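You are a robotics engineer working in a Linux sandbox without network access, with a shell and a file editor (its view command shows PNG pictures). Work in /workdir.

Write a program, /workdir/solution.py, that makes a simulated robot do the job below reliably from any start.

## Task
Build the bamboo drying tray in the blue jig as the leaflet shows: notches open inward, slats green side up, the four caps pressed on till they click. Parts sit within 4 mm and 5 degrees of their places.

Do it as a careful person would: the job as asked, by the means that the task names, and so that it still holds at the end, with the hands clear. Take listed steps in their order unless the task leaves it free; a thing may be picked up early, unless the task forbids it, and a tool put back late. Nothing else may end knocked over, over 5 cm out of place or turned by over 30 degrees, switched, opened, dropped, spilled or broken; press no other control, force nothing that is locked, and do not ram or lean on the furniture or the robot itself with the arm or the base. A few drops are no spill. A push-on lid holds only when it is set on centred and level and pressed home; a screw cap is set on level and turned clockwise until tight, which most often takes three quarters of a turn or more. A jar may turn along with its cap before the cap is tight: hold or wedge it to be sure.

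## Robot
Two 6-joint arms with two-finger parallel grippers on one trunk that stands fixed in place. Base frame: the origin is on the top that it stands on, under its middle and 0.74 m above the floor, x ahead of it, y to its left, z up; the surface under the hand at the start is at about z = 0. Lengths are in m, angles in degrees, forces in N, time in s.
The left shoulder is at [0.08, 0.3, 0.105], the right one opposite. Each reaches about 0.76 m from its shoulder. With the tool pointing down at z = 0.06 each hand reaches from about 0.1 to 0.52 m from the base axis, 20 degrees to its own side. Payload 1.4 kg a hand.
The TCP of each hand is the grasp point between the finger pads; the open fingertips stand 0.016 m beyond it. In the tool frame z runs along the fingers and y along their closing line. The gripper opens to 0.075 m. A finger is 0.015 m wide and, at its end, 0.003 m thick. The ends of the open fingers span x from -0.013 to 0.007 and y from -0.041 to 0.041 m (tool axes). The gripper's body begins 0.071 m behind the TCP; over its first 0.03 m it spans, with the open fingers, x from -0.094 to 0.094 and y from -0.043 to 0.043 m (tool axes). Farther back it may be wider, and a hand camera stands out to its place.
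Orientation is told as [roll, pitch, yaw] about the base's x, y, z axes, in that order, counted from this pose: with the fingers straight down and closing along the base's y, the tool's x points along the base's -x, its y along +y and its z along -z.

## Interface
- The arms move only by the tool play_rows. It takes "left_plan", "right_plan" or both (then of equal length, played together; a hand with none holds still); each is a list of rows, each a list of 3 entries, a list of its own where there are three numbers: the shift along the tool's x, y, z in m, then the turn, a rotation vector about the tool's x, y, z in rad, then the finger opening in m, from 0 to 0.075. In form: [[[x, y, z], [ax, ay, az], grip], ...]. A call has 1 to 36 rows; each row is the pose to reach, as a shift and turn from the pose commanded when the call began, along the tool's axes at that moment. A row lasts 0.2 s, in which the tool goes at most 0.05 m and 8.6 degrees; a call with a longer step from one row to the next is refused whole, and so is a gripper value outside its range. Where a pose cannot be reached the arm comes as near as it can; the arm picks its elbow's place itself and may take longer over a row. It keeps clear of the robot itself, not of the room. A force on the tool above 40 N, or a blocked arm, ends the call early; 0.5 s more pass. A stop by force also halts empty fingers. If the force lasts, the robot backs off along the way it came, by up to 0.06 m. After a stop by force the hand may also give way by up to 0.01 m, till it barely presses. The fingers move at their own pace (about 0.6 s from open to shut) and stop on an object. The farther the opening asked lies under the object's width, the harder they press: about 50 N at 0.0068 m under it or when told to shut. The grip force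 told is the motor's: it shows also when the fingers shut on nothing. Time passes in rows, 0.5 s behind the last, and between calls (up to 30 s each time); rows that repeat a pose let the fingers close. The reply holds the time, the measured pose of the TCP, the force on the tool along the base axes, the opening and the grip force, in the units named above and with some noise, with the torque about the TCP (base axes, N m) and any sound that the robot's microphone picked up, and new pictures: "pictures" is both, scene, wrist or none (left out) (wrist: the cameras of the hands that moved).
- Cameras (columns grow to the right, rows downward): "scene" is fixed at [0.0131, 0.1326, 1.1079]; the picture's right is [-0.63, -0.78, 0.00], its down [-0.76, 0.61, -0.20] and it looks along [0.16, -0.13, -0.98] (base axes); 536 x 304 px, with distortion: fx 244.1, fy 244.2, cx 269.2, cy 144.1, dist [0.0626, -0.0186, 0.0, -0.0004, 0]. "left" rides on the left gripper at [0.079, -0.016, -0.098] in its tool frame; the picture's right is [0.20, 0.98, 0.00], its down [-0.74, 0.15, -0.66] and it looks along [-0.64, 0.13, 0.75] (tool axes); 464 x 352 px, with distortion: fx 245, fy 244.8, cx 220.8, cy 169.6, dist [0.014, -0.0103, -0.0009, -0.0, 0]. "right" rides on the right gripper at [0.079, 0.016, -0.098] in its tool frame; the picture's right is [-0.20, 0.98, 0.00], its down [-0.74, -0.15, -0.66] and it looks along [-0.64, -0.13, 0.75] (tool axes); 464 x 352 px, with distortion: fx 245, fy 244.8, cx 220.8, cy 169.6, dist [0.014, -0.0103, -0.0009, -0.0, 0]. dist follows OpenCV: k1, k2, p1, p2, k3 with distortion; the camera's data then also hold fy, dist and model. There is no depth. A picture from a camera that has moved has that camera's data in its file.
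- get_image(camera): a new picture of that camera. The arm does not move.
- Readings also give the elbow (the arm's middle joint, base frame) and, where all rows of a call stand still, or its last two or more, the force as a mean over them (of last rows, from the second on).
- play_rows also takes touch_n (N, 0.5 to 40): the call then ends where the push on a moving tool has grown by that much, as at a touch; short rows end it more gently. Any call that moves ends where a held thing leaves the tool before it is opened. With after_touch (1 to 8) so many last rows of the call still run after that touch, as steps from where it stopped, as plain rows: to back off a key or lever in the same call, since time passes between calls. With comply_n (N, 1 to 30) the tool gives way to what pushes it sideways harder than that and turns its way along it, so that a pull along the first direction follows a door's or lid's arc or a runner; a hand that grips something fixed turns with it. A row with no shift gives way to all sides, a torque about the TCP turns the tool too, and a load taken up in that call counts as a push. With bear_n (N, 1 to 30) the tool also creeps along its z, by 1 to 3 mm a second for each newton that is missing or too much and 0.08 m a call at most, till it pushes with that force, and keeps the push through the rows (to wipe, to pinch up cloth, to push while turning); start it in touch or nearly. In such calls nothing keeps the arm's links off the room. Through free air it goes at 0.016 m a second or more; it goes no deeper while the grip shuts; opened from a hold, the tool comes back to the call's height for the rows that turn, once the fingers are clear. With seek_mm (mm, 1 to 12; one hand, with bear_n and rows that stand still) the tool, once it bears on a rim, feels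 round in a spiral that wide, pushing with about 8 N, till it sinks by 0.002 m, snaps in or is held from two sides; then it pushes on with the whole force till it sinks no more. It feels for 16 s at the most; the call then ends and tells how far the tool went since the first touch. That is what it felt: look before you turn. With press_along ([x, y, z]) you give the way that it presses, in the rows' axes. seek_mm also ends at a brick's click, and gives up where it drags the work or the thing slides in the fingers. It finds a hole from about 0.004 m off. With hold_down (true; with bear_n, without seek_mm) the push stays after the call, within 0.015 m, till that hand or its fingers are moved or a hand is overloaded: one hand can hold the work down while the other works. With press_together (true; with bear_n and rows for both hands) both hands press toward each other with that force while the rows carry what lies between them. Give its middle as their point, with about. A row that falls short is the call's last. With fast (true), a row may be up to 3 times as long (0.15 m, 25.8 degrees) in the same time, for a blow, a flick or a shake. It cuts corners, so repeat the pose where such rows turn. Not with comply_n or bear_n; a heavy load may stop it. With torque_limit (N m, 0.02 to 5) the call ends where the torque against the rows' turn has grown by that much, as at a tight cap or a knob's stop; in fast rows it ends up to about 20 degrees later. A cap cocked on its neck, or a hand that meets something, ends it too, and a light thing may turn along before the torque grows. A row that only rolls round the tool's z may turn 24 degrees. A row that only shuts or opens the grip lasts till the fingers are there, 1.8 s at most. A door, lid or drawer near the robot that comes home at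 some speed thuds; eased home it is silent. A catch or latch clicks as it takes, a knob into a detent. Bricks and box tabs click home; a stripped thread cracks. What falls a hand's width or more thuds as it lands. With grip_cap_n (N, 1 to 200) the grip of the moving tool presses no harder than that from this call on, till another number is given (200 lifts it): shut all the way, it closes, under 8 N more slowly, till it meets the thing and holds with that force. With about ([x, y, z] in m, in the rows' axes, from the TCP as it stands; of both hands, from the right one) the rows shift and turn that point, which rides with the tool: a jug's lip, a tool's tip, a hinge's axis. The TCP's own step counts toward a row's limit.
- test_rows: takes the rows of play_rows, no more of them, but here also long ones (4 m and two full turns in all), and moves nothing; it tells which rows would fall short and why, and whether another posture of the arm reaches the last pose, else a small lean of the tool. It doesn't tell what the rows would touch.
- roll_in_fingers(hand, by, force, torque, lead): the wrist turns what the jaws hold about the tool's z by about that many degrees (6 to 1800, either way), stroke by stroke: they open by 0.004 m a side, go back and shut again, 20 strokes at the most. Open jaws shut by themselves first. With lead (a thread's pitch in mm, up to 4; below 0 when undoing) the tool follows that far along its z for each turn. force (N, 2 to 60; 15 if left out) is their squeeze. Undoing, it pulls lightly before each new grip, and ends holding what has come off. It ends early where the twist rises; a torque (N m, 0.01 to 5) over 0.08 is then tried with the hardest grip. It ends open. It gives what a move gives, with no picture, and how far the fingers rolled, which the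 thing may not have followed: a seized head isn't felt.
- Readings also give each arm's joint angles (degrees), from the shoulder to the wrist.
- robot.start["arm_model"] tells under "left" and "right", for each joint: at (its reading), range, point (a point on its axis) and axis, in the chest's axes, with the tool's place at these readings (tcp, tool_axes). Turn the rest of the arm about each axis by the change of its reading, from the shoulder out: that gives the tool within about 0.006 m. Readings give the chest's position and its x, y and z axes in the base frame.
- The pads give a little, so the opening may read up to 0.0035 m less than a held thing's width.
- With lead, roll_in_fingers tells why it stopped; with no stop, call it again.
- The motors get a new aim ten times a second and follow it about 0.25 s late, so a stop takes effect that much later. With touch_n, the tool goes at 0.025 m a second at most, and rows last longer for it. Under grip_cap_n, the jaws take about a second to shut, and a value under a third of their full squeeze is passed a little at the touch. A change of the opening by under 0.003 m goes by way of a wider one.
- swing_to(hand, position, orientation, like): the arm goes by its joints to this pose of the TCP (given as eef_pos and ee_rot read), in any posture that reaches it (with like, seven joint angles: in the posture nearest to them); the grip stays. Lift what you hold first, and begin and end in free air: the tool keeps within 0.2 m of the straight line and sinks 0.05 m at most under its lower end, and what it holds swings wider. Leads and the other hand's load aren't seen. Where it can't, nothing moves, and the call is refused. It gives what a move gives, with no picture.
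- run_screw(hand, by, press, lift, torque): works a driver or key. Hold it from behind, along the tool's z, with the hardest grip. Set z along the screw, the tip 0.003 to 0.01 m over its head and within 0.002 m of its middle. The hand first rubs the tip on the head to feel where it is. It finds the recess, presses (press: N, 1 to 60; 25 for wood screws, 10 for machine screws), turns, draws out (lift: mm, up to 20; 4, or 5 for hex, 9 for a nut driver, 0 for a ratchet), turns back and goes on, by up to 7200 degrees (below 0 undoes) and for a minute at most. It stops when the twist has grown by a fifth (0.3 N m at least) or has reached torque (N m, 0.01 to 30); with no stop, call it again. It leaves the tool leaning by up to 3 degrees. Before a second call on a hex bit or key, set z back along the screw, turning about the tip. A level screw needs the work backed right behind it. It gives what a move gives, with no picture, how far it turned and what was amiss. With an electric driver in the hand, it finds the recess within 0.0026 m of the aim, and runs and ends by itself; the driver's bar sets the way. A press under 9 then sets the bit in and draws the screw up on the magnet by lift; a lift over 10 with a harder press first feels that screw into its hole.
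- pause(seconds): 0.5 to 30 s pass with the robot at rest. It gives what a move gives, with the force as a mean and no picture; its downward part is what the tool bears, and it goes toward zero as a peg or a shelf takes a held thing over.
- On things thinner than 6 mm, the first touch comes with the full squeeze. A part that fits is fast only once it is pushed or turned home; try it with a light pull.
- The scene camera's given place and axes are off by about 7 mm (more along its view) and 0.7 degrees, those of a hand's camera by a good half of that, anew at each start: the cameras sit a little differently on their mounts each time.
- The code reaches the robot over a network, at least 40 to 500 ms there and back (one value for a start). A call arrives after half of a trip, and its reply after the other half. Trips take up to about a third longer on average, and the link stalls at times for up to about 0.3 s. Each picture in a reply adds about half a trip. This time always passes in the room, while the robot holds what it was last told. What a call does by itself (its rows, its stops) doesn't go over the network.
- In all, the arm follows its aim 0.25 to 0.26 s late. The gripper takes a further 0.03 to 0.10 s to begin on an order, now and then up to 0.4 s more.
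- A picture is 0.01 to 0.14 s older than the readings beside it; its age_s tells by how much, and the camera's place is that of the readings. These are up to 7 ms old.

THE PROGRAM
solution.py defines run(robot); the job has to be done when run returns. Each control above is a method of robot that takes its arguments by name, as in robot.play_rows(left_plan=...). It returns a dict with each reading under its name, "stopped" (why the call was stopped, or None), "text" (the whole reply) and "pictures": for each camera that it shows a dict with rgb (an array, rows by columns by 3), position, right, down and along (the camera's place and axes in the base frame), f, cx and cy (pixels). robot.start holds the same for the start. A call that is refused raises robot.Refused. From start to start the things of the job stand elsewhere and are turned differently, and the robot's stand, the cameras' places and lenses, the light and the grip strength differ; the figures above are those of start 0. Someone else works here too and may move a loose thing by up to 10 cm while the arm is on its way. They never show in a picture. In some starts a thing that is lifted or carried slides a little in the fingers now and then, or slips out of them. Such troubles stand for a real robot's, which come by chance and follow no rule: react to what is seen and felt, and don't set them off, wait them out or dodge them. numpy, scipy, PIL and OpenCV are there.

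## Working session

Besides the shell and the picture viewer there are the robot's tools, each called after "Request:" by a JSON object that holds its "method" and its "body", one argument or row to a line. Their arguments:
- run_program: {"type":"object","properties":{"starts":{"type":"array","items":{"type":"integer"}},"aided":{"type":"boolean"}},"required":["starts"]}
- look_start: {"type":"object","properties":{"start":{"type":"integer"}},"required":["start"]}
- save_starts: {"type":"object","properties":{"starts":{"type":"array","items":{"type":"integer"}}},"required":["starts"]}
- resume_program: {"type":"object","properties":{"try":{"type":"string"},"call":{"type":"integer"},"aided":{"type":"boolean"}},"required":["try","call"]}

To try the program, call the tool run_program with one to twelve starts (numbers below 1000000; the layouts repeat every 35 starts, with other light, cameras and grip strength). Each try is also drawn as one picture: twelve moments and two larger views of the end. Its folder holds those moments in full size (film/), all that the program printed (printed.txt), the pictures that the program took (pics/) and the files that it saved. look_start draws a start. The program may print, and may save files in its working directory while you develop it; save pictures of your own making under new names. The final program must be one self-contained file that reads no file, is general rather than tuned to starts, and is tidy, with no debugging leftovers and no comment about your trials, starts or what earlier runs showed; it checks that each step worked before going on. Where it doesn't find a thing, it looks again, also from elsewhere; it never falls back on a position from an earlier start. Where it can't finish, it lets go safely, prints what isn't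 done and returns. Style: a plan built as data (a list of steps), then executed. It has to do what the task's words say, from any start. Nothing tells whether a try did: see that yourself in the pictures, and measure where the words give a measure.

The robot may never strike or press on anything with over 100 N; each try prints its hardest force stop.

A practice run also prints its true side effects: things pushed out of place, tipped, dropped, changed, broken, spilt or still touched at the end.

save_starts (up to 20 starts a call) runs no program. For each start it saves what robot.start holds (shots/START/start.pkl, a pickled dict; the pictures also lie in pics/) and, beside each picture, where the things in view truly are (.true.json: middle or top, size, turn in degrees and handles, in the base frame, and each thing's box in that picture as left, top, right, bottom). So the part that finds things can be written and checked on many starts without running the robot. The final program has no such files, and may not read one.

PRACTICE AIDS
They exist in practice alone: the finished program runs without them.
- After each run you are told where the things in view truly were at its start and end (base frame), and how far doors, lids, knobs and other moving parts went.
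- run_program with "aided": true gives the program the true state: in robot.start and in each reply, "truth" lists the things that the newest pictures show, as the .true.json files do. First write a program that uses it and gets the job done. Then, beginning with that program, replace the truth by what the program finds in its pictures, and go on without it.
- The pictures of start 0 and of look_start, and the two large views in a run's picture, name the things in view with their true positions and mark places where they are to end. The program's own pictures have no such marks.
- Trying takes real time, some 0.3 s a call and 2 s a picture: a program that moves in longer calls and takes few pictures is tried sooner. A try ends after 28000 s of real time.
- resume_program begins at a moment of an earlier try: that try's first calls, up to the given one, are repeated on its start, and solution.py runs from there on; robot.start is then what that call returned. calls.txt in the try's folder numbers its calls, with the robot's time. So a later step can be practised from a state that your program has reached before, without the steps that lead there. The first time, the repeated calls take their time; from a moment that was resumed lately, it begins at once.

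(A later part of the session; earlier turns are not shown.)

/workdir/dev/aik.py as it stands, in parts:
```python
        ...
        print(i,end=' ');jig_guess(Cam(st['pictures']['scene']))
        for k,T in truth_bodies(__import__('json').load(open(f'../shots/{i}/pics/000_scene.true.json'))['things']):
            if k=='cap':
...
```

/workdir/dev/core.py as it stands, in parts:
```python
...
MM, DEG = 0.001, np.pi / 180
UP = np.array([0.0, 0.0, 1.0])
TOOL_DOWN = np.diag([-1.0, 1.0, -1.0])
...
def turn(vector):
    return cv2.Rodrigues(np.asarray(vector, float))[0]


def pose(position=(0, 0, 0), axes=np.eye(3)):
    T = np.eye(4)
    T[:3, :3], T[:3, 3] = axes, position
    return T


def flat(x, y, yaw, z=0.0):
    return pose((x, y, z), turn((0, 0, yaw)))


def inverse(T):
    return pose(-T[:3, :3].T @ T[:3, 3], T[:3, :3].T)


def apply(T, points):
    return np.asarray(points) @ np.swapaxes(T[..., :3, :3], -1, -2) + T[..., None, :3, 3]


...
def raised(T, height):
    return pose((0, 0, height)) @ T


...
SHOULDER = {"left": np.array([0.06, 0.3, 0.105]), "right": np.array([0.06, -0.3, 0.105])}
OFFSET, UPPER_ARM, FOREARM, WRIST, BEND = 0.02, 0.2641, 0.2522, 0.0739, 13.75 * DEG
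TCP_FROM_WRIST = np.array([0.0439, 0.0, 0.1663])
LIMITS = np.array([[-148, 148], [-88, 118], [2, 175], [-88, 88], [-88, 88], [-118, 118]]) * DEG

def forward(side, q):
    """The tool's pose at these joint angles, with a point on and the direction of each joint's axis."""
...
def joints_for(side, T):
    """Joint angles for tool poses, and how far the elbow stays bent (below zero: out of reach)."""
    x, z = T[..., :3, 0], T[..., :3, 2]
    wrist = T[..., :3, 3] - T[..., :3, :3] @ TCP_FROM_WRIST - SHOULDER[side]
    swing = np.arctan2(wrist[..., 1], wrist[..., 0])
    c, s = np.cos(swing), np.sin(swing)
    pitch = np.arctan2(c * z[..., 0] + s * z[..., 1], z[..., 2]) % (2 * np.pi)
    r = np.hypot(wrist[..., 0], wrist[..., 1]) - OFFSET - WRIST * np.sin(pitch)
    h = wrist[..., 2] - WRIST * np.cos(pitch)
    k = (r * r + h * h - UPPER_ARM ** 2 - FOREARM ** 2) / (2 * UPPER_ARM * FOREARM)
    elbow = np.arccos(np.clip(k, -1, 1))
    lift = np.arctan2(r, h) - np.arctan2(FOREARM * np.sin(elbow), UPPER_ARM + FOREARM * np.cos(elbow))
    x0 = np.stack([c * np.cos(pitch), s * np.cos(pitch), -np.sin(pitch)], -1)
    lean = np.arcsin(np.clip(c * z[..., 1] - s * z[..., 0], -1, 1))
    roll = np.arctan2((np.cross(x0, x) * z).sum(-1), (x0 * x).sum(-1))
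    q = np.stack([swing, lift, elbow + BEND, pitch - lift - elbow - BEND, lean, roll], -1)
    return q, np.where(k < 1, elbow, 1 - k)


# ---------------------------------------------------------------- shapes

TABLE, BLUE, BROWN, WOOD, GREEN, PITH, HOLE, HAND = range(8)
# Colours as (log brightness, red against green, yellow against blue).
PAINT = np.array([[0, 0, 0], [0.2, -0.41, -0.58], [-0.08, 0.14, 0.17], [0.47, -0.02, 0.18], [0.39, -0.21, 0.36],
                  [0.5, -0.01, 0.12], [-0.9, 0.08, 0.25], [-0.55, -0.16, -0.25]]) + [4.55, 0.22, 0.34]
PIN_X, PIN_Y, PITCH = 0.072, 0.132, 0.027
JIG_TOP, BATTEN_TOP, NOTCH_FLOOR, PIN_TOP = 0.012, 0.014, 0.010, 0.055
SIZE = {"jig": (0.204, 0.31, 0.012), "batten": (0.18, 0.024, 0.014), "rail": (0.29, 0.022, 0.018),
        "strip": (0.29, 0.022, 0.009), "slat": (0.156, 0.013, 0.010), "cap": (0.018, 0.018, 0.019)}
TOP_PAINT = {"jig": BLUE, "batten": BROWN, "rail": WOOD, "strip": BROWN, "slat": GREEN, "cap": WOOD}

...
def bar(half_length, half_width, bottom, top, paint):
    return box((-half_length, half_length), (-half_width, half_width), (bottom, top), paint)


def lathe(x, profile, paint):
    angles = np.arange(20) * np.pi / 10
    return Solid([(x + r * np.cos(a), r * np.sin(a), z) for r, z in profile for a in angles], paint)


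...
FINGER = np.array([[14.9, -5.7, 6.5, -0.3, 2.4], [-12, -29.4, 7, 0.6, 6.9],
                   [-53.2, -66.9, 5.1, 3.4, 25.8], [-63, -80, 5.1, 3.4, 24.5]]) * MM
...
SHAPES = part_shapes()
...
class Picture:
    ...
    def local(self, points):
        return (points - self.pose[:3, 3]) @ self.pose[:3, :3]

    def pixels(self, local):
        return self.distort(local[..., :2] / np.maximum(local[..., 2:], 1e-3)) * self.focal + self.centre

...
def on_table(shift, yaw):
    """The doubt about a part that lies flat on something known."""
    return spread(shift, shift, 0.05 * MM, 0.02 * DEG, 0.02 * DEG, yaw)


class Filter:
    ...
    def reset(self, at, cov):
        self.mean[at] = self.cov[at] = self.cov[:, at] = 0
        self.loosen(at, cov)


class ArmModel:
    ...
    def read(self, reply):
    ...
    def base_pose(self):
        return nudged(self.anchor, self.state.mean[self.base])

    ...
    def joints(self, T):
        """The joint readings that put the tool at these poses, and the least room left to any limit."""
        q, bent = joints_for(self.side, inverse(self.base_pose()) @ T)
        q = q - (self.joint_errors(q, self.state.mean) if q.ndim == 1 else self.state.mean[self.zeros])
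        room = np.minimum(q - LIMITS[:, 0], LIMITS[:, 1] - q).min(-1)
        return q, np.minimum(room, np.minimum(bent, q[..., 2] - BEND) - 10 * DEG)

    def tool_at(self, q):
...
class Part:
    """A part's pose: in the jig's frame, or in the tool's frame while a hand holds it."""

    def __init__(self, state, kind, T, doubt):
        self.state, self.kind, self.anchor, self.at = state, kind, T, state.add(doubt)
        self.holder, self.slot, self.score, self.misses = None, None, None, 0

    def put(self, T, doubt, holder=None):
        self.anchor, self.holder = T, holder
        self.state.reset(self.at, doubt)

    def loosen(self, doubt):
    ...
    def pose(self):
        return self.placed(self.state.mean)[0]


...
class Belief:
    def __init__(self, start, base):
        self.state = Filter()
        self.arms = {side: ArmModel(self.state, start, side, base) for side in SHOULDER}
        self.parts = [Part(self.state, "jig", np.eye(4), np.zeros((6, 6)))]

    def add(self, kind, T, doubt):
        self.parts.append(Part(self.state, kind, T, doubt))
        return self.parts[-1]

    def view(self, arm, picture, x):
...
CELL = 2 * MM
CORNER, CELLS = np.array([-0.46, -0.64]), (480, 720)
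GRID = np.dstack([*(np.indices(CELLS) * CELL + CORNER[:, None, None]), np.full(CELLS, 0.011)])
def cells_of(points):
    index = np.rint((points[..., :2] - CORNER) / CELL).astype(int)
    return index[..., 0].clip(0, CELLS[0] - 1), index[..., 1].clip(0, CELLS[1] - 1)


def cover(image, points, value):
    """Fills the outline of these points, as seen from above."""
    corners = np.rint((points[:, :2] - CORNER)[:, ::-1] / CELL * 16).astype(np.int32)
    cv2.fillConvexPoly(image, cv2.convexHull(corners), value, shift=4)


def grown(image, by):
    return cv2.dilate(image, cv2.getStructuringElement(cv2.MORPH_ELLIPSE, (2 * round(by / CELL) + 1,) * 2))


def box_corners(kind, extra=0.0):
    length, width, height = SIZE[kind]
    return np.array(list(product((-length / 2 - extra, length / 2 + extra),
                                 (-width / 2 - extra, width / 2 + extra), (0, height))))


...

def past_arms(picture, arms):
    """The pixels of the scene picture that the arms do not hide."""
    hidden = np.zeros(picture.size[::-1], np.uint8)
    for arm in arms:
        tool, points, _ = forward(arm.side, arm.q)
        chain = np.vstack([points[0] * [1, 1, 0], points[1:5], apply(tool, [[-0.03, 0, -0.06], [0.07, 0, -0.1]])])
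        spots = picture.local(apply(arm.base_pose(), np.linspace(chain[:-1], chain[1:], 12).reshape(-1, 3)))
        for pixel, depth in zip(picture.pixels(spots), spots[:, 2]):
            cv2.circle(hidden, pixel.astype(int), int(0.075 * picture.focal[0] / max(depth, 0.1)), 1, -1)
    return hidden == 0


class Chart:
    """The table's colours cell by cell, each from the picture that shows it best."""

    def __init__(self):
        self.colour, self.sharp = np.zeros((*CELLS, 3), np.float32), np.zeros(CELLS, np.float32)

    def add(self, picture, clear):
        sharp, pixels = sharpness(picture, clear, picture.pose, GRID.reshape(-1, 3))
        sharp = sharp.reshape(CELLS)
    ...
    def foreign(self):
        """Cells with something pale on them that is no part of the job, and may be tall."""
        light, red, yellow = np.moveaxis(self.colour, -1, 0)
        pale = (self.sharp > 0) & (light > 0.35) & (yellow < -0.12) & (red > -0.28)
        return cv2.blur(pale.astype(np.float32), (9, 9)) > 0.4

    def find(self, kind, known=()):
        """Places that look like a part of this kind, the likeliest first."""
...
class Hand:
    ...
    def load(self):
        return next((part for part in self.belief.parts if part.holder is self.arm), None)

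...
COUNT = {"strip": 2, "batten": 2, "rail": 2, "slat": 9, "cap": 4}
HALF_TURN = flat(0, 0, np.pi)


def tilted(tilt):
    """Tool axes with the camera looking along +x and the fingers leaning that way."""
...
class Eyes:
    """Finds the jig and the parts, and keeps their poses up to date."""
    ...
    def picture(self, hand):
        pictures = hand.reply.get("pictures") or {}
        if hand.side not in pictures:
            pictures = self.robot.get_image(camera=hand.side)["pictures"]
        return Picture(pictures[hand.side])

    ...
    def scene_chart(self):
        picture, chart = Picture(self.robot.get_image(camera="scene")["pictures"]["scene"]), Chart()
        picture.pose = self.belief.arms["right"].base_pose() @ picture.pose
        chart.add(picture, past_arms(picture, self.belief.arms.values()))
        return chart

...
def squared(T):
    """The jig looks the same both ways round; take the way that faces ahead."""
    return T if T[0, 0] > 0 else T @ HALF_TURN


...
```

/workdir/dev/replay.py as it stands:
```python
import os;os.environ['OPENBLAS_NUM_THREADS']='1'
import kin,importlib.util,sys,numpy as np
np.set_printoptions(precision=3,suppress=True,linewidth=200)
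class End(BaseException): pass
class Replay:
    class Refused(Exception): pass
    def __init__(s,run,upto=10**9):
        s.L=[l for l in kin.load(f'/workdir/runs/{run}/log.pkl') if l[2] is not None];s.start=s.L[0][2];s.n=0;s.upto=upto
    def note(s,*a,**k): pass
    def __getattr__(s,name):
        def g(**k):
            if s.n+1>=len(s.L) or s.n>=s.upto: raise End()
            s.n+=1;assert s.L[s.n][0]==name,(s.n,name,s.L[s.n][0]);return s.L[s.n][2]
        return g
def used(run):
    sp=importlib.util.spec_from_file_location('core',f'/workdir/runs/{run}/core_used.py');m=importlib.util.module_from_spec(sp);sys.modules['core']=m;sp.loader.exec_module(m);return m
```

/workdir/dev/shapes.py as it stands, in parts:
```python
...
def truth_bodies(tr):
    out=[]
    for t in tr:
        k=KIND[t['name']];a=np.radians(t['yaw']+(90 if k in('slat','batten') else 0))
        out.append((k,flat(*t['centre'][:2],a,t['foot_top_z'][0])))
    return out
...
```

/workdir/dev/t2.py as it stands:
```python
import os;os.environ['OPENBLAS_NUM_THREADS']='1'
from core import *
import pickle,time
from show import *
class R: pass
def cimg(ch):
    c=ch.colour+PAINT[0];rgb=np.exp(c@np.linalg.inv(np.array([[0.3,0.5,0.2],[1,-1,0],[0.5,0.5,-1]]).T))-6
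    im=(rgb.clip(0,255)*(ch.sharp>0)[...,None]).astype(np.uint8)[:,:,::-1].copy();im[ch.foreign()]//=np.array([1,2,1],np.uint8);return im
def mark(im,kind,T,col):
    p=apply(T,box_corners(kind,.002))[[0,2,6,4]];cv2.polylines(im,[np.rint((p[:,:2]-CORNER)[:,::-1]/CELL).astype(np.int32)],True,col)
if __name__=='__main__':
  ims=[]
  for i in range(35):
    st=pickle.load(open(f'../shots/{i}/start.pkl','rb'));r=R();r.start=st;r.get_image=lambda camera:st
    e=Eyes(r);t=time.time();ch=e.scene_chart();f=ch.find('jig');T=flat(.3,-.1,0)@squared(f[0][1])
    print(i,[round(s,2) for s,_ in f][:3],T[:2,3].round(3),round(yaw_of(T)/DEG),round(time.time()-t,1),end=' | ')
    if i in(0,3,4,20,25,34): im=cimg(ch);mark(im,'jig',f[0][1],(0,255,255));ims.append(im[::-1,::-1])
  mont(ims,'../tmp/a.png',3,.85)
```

View /workdir/tmp/a.png

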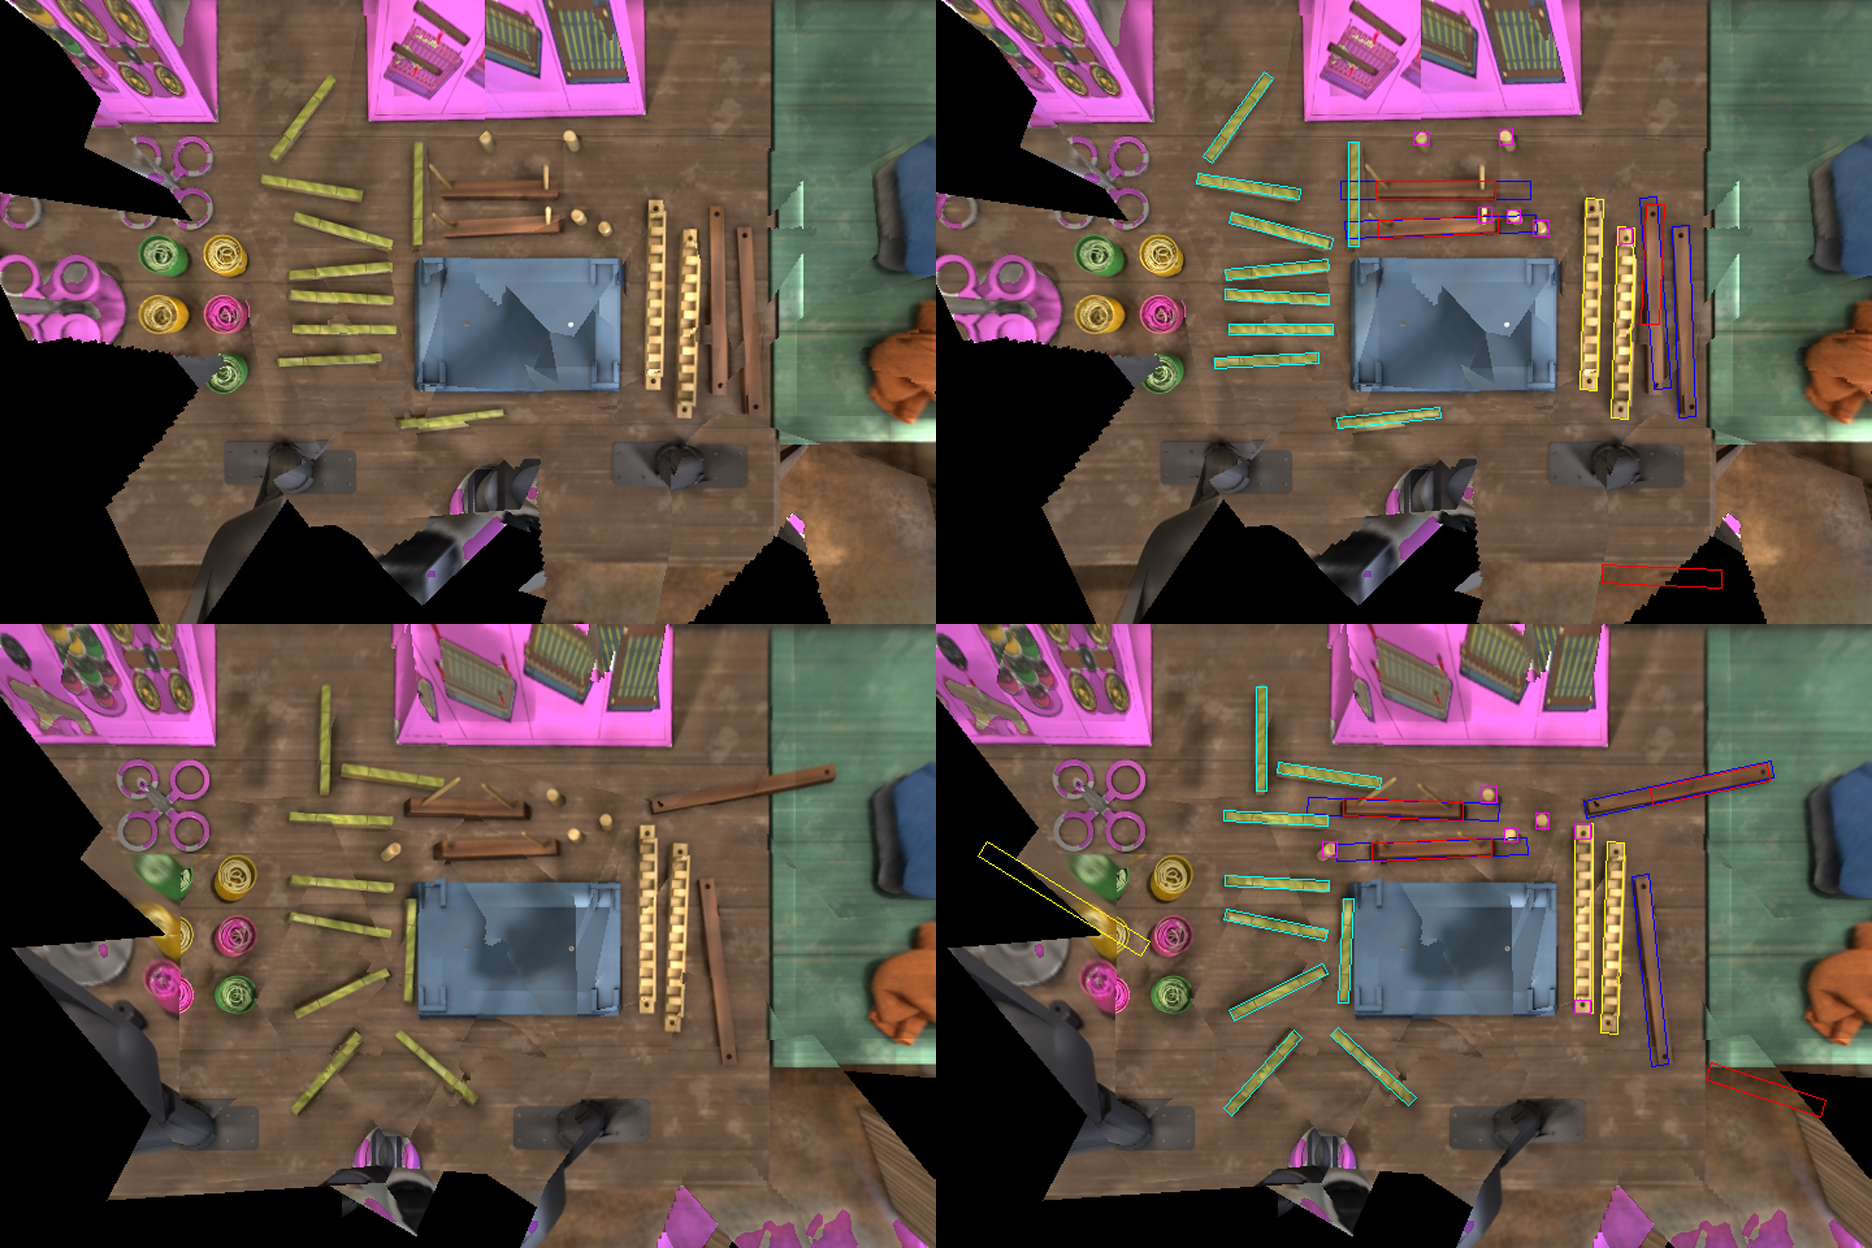

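```bash
cd /workdir && python3 - <<'E'
import re
def sub(fn,a,b,cnt=1):
    s=open(fn).read();assert a in s,(fn,a);open(fn,'w').write(s.replace(a,b,cnt))
# geometry: trunk clearance
sub('src/a_geometry.py','''    return q, np.where(k < 1, elbow, 1 - k)
''','''    return q, np.where(k < 1, elbow, 1 - k)


def trunk_distance(side, q):
    """How far the arm stays from the trunk's axis, seen from above."""
    foot, out = SHOULDER[side][:2], np.stack([np.cos(q[..., 0]), np.sin(q[..., 0])], -1)
    reach = OFFSET + UPPER_ARM * np.sin(q[..., 1]) + FOREARM * np.sin(q[..., 1] + q[..., 2] - BEND)
    reach = reach + WRIST * np.maximum(np.sin(q[..., 1:4].sum(-1)), 0)
    return np.linalg.norm(foot + np.minimum(np.maximum(-out @ foot, 0), reach)[..., None] * out, axis=-1)
''')
sub('src/d_belief.py','''        return q, np.minimum(room, np.minimum(bent, q[..., 2] - BEND) - 10 * DEG)
''','''        room = np.minimum(room, (trunk_distance(self.side, q) - 0.11) * 4)
        return q, np.minimum(room, np.minimum(bent, q[..., 2] - BEND) - 10 * DEG)
''')
sub('src/d_belief.py','''    def __init__(self, state, kind, T, doubt):
        self.state, self.kind, self.anchor, self.at = state, kind, T, state.add(doubt)
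        self.holder, self.slot, self.score, self.misses = None, None, None, 0

    def put(self, T, doubt, holder=None):
        self.anchor, self.holder = T, holder
        self.state.reset(self.at, doubt)
''','''    def __init__(self, state, kind):
        self.state, self.kind, self.at = state, kind, state.add(np.zeros((6, 6)))
        self.anchor = self.holder = self.slot = None
        self.failed = []

    def put(self, T, doubt, holder=None):
        self.anchor, self.holder = T, holder
        self.state.reset(self.at, doubt)

    def forget(self):
        self.slot = None
        self.put(None, np.zeros((6, 6)))
''')
sub('src/d_belief.py','''        self.parts = [Part(self.state, "jig", np.eye(4), np.zeros((6, 6)))]

    def add(self, kind, T, doubt):
        self.parts.append(Part(self.state, kind, T, doubt))
        return self.parts[-1]
''','''        self.stock = [Part(self.state, kind) for kind, count in COUNT.items() for _ in range(count)]
        self.stock[0].anchor = np.eye(4)

    @property
    def parts(self):
        """The parts whose places are known."""
        return [part for part in self.stock if part.anchor is not None]

    def missing(self, kind):
        return [part for part in self.stock if part.anchor is None and part.kind == kind]
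''')
sub('src/b_shapes.py','''TOP_PAINT =''','''COUNT = {"jig": 1, "batten": 2, "rail": 2, "slat": 9, "strip": 2, "cap": 4}
TOP_PAINT =''')
sub('src/a_geometry.py','''def inverse(T):''','''HALF_TURN = flat(0, 0, np.pi)


def inverse(T):''')
s=open('src/e_chart.py').read()
a=s.index('def past_arms');b=s.index('class Chart')
s=s[:a]+'''def past_robot(picture, arms, own=None):
    """The pixels that the trunk and the arms do not hide; of the camera's own arm, the upper arm counts."""
    hidden = np.zeros(picture.size[::-1], np.uint8)
    for arm in arms:
        tool, points, _ = forward(arm.side, arm.q)
        chain = np.vstack([points[0] * [1, 1, 0], points[1:5], apply(tool, [[-0.03, 0, -0.06], [0.07, 0, -0.1]])])
        for chain, radius in ((chain[:3], 0.05), (chain[2:] if arm is not own else TRUNK, 0.07), (TRUNK, 0.055)):
            spots = picture.local(apply(arm.base_pose(), np.linspace(chain[:-1], chain[1:], 20).reshape(-1, 3)))
            spots = spots[spots[:, 2] > 0.4 * np.linalg.norm(spots, axis=1)]
            for pixel, depth in zip(picture.pixels(spots), spots[:, 2]):
                cv2.circle(hidden, pixel.astype(int), int(radius * picture.focal[0] / depth), 1, -1)
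    return hidden == 0


'''+s[b:]
s=s.replace('''        """Cells with something pale on them that is no part of the job, and may be tall."""
        light, red, yellow = np.moveaxis(self.colour, -1, 0)
        pale = (self.sharp > 0) & (light > 0.35) & (yellow < -0.12) & (red > -0.28)
        return cv2.blur(pale.astype(np.float32), (9, 9)) > 0.4
''','''        """A guess at the height of the pale things that are no part of the job: steep from their rims inward."""
        light, red, yellow = np.moveaxis(self.colour, -1, 0)
        pale = (self.sharp > 0) & (light > 0.35) & (yellow < -0.12) & (red > -0.28)
        pale &= (np.abs(GRID[..., :2]) > [0.2, 0.3]).any(-1) & (GRID[..., 0] > -0.2)
        pale = (cv2.blur(pale.astype(np.float32), (9, 9)) > 0.4).astype(np.uint8)
        for outline in cv2.findContours(grown(pale, 0.02), cv2.RETR_EXTERNAL, cv2.CHAIN_APPROX_SIMPLE)[0]:
            cv2.drawContours(pale, [outline], 0, 1, -1)
        depth = cv2.distanceTransform(pale, cv2.DIST_L2, 3) * CELL - 0.02
        return np.where(depth > 0, np.minimum(0.03 + 3 * depth, 0.3), 0).astype(np.float32)
''')
open('src/e_chart.py','w').write(s)
sub('src/a_geometry.py','''LIMITS = ''','''TRUNK = np.array([[0, 0, 0], [0, 0, 0.08], [-0.15, 0, 0.7]])
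LIMITS = ''')
E
cat > src/f_room.py <<'E'
# ---------------------------------------------------------------- room for the hands

def finger_points():
    """Points on a finger's lower end, y from its jaw outward."""
    points = []
    for z in np.array([14.9, 12, 9, 5, 0, -6, -12]) * MM:
        x0, x1, inner, outer = (np.interp(-z, -FINGER[:, 0], FINGER[:, k]) for k in range(1, 5))
        points += [(x, y, z) for x in np.linspace(x0, x1, int((x1 - x0) / (4 * MM)) + 2) for y in (inner, outer)]
    return np.array(points)


def body_points():
    """Points on the rest of the hand: the camera, the fingers' roots, the palm and the wrist."""
    camera = product((0.068, 0.09), (-0.03, -0.015, 0, 0.015, 0.03), (-0.09, -0.11))
    roots = [(x, s * (0.015 + np.interp(-z, -FINGER[:, 0], FINGER[:, 4])), z) for z in (-0.025, -0.04, -0.055)
             for x in np.linspace(np.interp(-z, -FINGER[:, 0], FINGER[:, 1]), 0.006, 6) for s in (-1, 0, 1)]
    palm = product(np.linspace(-0.094, 0.006, 8), np.linspace(-0.043, 0.043, 7), [-0.066])
    wrist = product((-0.08, -0.044, -0.01), (-0.035, 0, 0.035), (-0.13, -0.2))
    return np.array([*camera, *roots, *palm, (0.01, 0, -0.11), (0.025, 0, -0.11), (0.045, 0, -0.11), *wrist])


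FINGER_POINTS, BODY_POINTS = finger_points(), body_points()
BODY_CORNERS = BODY_POINTS[ConvexHull(BODY_POINTS).vertices]
FEET = [(lathe(0, [(0.045, 0), (0.045, 0.16)], HAND), foot * [1, 1, 0]) for foot in SHOULDER.values()]
FEET += [(bar(0.036, 0.1, 0, 0.004, HAND), foot * [1, 1, 0]) for foot in SHOULDER.values()]
FEET += [(lathe(0, [(0.06, 0), (0.06, 0.7)], HAND), TRUNK[0])]


def jaw_points(opening):
    return np.vstack([(FINGER_POINTS + [0, opening / 2, 0]) * [1, s, 1] for s in (1, -1)])


def underside(kind, more_length=0.0, more_width=0.0):
    length, width = SIZE[kind][0] + 2 * more_length, SIZE[kind][1] + 2 * more_width
    return np.array(list(product(*(np.linspace(-a / 2, a / 2, int(a / 0.012) + 2) for a in (length, width)), [0])))


class Room:
    """All that stands on the table, but for one part: as solids, and as heights seen from above."""

    def __init__(self, belief, foreign, without=None):
        base = belief.arms["right"].base_pose()
        placed = [(solid, part.pose) for part in belief.parts if part is not without and not part.holder
                  for solid in SHAPES[part.kind].solids] + [(solid, base @ pose(foot)) for solid, foot in FEET]
        self.solids = [(apply(T, solid.corners), solid.planes @ inverse(T)) for solid, T in placed]
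        self.height, self.foreign = np.zeros(CELLS, np.float32), foreign
        for corners, _ in sorted(self.solids, key=lambda solid: solid[0][:, 2].max()):
            cover(self.height, corners, float(corners[:, 2].max()))
        self.wide = grown(self.height, 8 * MM)

    def gap(self, poses, points, heights=None):
        """The least height of these points over what lies under them or close beside."""
        world = apply(poses, points)
        return (world[..., 2] - (self.wide if heights is None else heights)[cells_of(world)]).min(-1)

    def clearance(self, poses, points, enough=0.01):
        """The least distance of these points from any solid; below zero inside one."""
        world = apply(poses, points)
        least, low, high = np.full(len(world), enough), world.min(1) - enough, world.max(1) + enough
        for corners, planes in self.solids:
            near = ((corners.max(0) > low) & (corners.min(0) < high)).all(1)
            if near.any():
                least[near] = np.minimum(least[near], (world[near] @ planes[:, :3].T + planes[:, 3]).max(-1).min(-1))
        return least

    def risk(self, tools):
        """How deep the hand may reach into foreign things, with a margin."""
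        return np.maximum(0.02 - self.gap(tools, BODY_CORNERS, np.where(self.foreign > 0, self.foreign, -1)), 0)


# ---------------------------------------------------------------- choosing grasps

OPEN = 0.075
NEVER = 1000.0
PAD = np.array([0.0005, 0, 0.009])
TIP_HEIGHT = {"batten": 3 * MM, "rail": 2.5 * MM, "slat": 2 * MM, "strip": 2 * MM, "cap": 4 * MM}


def tilted(tilt):
    """Tool axes with the camera looking along +x and the fingers leaning that way."""
    return pose(axes=turn((0, -tilt, 0)) @ TOOL_DOWN)


def likes(kind):
    """The turns after which a part looks the same."""
    count = {"cap": 18, "rail": 1}.get(kind, 2)
    return np.array([flat(0, 0, 2 * np.pi * k / count) for k in range(count)])


class Grasps:
    """The ways to hold a kind of part, as poses of the tool in the part's frame."""

    def __init__(self, kind):
        half, rows = SIZE[kind][0] / 2, []
        behind = [half] if kind == "cap" else np.r_[np.arange(0.02, half + 0.001, 0.0175), half + 0.02, 2 * half - 0.03]
        for tilt, back, way in product(np.array([-15, 0, 10, 20, 28, 36, 42, 47, 51]) * DEG, behind,
                                       likes("cap" if kind == "cap" else "slat")):
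            axes = tilted(tilt)
            tool = pose((back - half - apply(axes, [PAD])[0, 0], 0, TIP_HEIGHT[kind] - apply(axes, FINGER_POINTS)[:, 2].min())) @ axes
            # The camera should see the part's near end while the part is fitted.
            end = inverse(tool) @ [-half, 0, SIZE[kind][2], 1]
            hidden = np.arctan2(0.079 - end[0], end[2] + 0.098) < 9 * DEG
            carry = 0.3 * (abs(back - half) / 0.06) ** 2 + ((tilt / DEG - 18) / 45) ** 2
            fitting = 1.5 * hidden + (max(tilt / DEG - 25, 0) / 10) ** 2 + (max(10 - tilt / DEG, 0) / 20) ** 2
            rows.append((way @ tool, apply(way, [[back - half, 0, 0]])[0], carry, fitting + 3 * (back < 0.03 < half)))
        self.tools, self.points, self.carry, self.fitting = (np.array(column) for column in zip(*rows))


GRASPS = {kind: Grasps(kind) for kind in TIP_HEIGHT}


@dataclass
class Move:
    """One part taken up and set down; it swings about the grasp as the jaws shut."""
    cost: float
    part: Part
    side: str
    tool: np.ndarray
    swing: float
    opening: float
    target: np.ndarray
    final: bool


class Planner:
    """Finds the cheapest way to bring a part to its place, by way of resting places if need be."""

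    def __init__(self, belief, foreign, bare, part):
        self.arms, self.part, self.bare, self.grasps = list(belief.arms.values()), part, bare, GRASPS[part.kind]
        self.room, self.full_room = Room(belief, foreign, part), Room(belief, foreign)
        self.start, self.swings, self.openings = self.start_costs()

    def reach_costs(self, tools):
        """For each arm and each pose of the tool: how awkward it is to get there."""
        costs = np.full((len(self.arms), *tools.shape[:-2]), NEVER)
        for cost, arm in zip(costs, self.arms):
            room = arm.joints(tools)[1] / DEG
            able = room > 2
            chosen = tools[able]
            above = arm.joints(raised(chosen, 0.04))[1] / DEG
            gap = self.room.gap(chosen, BODY_CORNERS)
            cost[able] = (np.maximum(1 - room[able] / 12, 0) ** 2 * 2 + np.clip(1 - above / 4, 0, 3) * 0.3
                          + np.maximum(1 - gap / 0.015, 0) ** 2 * 3 + NEVER * (gap < MM) + 100 * self.room.risk(chosen))
        return costs

    def crowding(self, room, tools):
        """How tight it is round the fingers, with the opening that suits best."""
        openings = np.minimum(SIZE[self.part.kind][1] + np.array([2, 4, 6, 9, 13, 20, 30, 42, 60]) * MM, OPEN)
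        gaps = np.array([room.clearance(tools, jaw_points(opening), 6 * MM) for opening in openings])
        gap, body = gaps.max(0), room.gap(tools, BODY_POINTS)
        cost = 6 * (1 - gap / (6 * MM)) ** 4 + 3 * np.maximum(1 - body / 0.012, 0) ** 2
        return cost + NEVER * ((gap < -MM) | (body < 0)), openings[gaps.argmax(0)]

    def start_costs(self):
        grasps, T, kind = self.grasps, self.part.pose, self.part.kind
        best = np.full((len(self.arms), len(grasps.tools)), NEVER)
        swings, openings = np.zeros(best.shape), np.zeros(best.shape)
        for swing in np.array([0] if kind == "cap" else [0, -15, 15, -30, 30, -45, 45]) * DEG:
            swung, halfway = (np.array([T @ swing_about(point, angle) for point in grasps.points]) for angle in (swing, swing / 2))
            tools = swung @ grasps.tools
            cost = self.reach_costs(tools) + grasps.carry + (2.5 + abs(swing) / (20 * DEG)) * (swing != 0)
            for failed in self.part.failed:
                cost += 4 * np.exp(-(np.linalg.norm((tools - failed)[:, :3] * [2, 2, 2, 50], axis=(1, 2))) ** 2)
            able = (cost < best).any(0)
            if not able.any():
                continue
            crowding, opening = np.zeros((2, len(tools)))
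            crowding[able], opening[able] = self.crowding(self.full_room, tools[able])
            if swing:
                outline = underside(kind) + 5 * MM * UP
                for poses in (swung[able], halfway[able]):
                    crowding[able] += 4 * ((self.room.clearance(poses, outline) < MM) | (self.room.gap(poses, outline, self.room.foreign) < 0))
            better = (cost + crowding < best) & able
            best, swings, openings = (np.where(better, new, old) for new, old in
                                      ((cost + crowding, best), (swing, swings), (opening, openings)))
        return best, swings, openings

    def goal_costs(self, goals):
        tools = goals[:, None] @ self.grasps.tools
        costs = self.reach_costs(tools) + self.grasps.fitting
        able = (costs < NEVER).any(0)
        fingers = self.room.clearance(tools[able], jaw_points(SIZE[self.part.kind][1] + 6 * MM))
        costs[:, able] += NEVER * (fingers < MM) + 3 * np.maximum(1 - self.room.gap(tools[able], BODY_POINTS) / 0.012, 0) ** 2
        return costs.min(1), costs.argmin(1)

    def resting_places(self):
        """Poses on the bare table or on the jig where the part can lie with room round it."""
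        kind, chance = self.part.kind, np.random.default_rng(len(self.part.failed))
        spots = np.array([flat(*row) for row in chance.uniform([-0.2, -0.4, -np.pi], [0.27, 0.38, np.pi], (12000, 3))])
        cells = cells_of(apply(spots, underside(kind, 0.015, 0.022)))
        level = self.room.height[cells].max(1)
        middle = np.abs(apply(spots, box_corners(kind) * [0.5, 1, 0])[..., :2]) < [0.09, 0.11]
        on_jig = (np.abs(level - JIG_TOP) < 0.1 * MM) & middle.all((1, 2))
        usable = on_jig | (level == 0) & (self.bare[cells].mean(1) > 0.97)
        spots[:, 2, 3] = level
        return spots[usable & (self.room.foreign[cells].max(1) == 0)][:900]

    def move_to(self, goals):
        """The first move on the way to any of these poses."""
        onward, which = self.goal_costs(goals)
        targets, final = goals[which], np.ones(onward.shape, bool)
        if (self.start + onward).min() > RELAY_COST + 1.5 and self.start.min() < NEVER:
            spots = self.resting_places()
            rest = self.reach_costs(spots[:, None] @ self.grasps.tools)
            for _ in range(2 * bool(len(spots))):
                from_spot = (rest + (onward + self.grasps.carry)[:, None]).min((0, 2)) + RELAY_COST
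                by_spot = rest + from_spot[:, None]
                better = by_spot.min(1) < onward
                onward, final = np.minimum(onward, by_spot.min(1)), final & ~better
                targets[better] = spots[by_spot.argmin(1)[better]]
        total = self.start + onward
        arm, k = at = np.unravel_index(total.argmin(), total.shape)
        tool = swing_about(self.grasps.points[k], self.swings[at]) @ self.grasps.tools[k]
        return Move(total[at], self.part, self.arms[arm].side, tool, self.swings[at], self.openings[at], targets[at], final[at])


RELAY_COST = 3.0


def swing_about(point, angle):
    return pose(point) @ flat(0, 0, angle) @ pose(-point)


E
cat > dev/t4.py <<'E'
"""planner on true layouts"""
from replay import *
import time,pickle,json
from core import *
from shapes import truth_bodies
from t2 import cimg,mark
from show import *
class R: pass
def layout(i):
    fn=f'/workdir/tmp/lay{i}.pkl'
    if os.path.exists(fn): return pickle.load(open(fn,'rb'))
    st=pickle.load(open(f'../shots/{i}/start.pkl','rb'));r=R();r.start=st;r.get_image=lambda camera:st
    e=Eyes(r);T=squared(e.scene_chart().find('jig')[0][1]);T=pose(T[:3,3])
    for a in e.belief.arms.values(): a.anchor=inverse(T)@a.anchor
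    ch=e.scene_chart();W=e.belief.arms['right'].base_pose()
    tb=[(k,W@T) for k,T in truth_bodies(json.load(open(f'../shots/{i}/pics/000_scene.true.json'))['things'])]
    for k,T in tb:
        if e.belief.missing(k): e.belief.missing(k)[0].put(T,on_table(0,0))
    fo=ch.foreign()
    for s,T in ch.find('cap',e.belief.parts):
        if len([1 for k,_ in tb if k=='cap'])<4 and abs(T[1,3])<.36 and -.2<T[0,3]<.33 and fo[cells_of(T[:3,3])]==0 and Room(e.belief,fo).clearance(T[None],np.array([[0,0,.005]]),.03)[0]>.02: tb.append(('cap',T))
    pickle.dump((W,tb,ch.bare()|(ch.sharp==0),fo),open(fn,'wb'));return layout(i)
SL={'batten':[flat(0,y,0,.012) for y in(-PIN_Y,PIN_Y)],'rail':[flat(x,0,np.sign(x)*np.pi/2,.026) for x in(-PIN_X,PIN_X)],'slat':[flat(0,k*PITCH,0,.036) for k in range(-4,5)],
 'strip':[flat(x,0,np.pi/2,.046) for x in(-PIN_X,PIN_X)],'cap':[flat(x,y,0,.056) for x in(-PIN_X,PIN_X) for y in(-PIN_Y,PIN_Y)]}
if __name__=='__main__':
  for i in map(int,sys.argv[1:]):
    W,tb,bare,fo=layout(i);st=pickle.load(open(f'../shots/{i}/start.pkl','rb'));B=Belief(st,W);bare=bare.astype(np.uint8);t=time.time()
    for k,T in tb:
        if B.missing(k): B.missing(k)[0].put(T,on_table(0,0));cover(bare,apply(T,box_corners(k,.012)),1)
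    out=[]
    for k,slots in SL.items():
        for j,G in enumerate(slots):
          for n in range(4):
            ps=[p for p in B.parts if p.kind==k and p.slot is None]
            if not ps: break
            pl=sorted([Planner(B,fo,bare,p) for p in ps],key=lambda p:p.start.min())[:2]
            m=min((p.move_to(G@likes(k)) for p in pl),key=lambda m:m.cost)
            tilt=np.degrees(np.arccos(-m.tool[2,2]))
            if m.cost>3 or not m.final: out.append('%s%d:%s%.1f t%d%s o%d%s'%(k[:2],j,m.side[0],m.cost,tilt,' sw%d'%np.degrees(m.swing) if m.swing else '',(m.opening-SIZE[k][1])*1000,'' if m.final else ' R'))
            if m.cost>=NEVER: m.final=True;m.target=G
            m.part.put(m.target,on_table(0,0))
            if m.final: m.part.slot=j;break
    print(i,W[:2,3].round(2),'%ds'%(time.time()-t),' | '.join(out),flush=True)
E
sed -i 's/past_arms(picture, self.belief.arms.values())/past_robot(picture, self.belief.arms.values())/; /^COUNT = /d; /^HALF_TURN = /d' src/h_job.py; sed -i '/^OPEN = /d' src/g_hand.py; sed -i 's/ch.foreign()\]/ch.foreign()>0]/' dev/t2.py
python3 dev/make.py; cd dev; (python3 t4.py 0 1 2 3 4 5 > ../tmp/o1 2>&1 &  python3 t4.py 20 22 25 10 34 19 >../tmp/o2 2>&1; wait); cat ../tmp/o1 ../tmp/o2
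```

```text
0 [-0.23  0.11] 32s ra0:r3.6 t0 o13 R
1 [-0.34  0.02] 33s ra0:r3.4 t19 o13 R | sl8:l6.1 t36 sw29 o30 | ca1:r3.8 t47 o13 R
2 [-0.32  0.01] 29s sl8:l4.6 t27 sw-29 o30
3 [-0.35  0.3 ] 39s ba1:r4.6 t27 sw-14 o19 | sl6:l3.5 t42 o13 R | sl7:r4.0 t19 sw-29 o30 | sl8:l8.4 t47 sw14 o20 R | ca2:r8.8 t50 o13 R
4 [-0.29  0.08] 35s ra0:r3.4 t19 o13 R
5 [-0.29  0.05] 39s ra0:r3.4 t19 o13 R | sl8:l4.1 t27 sw-29 o30
20 [-0.35  0.19] 35s sl7:r3.9 t47 o13 R | sl8:l1000.0 t10 o-13
22 [-0.33  0.01] 29s sl5:l4.1 t27 sw29 o30 | sl6:l4.7 t36 sw14 o20 | sl7:l7.7 t47 sw29 o30 R | sl8:l1000.0 t10 o-13
25 [-0.33  0.1 ] 26s ra0:r4.2 t10 o13 | sl7:l4.0 t19 sw-29 o30 | sl8:l6.3 t36 o4 R
10 [-0.34  0.21] 45s sl6:l5.0 t27 sw45 o60 | sl7:r6.1 t36 sw-45 o60 | sl8:l11.2 t19 o2
34 [-0.33  0.09] 30s ra0:r3.4 t19 o13 R | sl8:r4.1 t27 sw-29 o30
19 [-0.31  0.13] 32s sl7:l5.7 t36 sw14 o20 | sl8:l8.4 t47 sw45 o60 R
```

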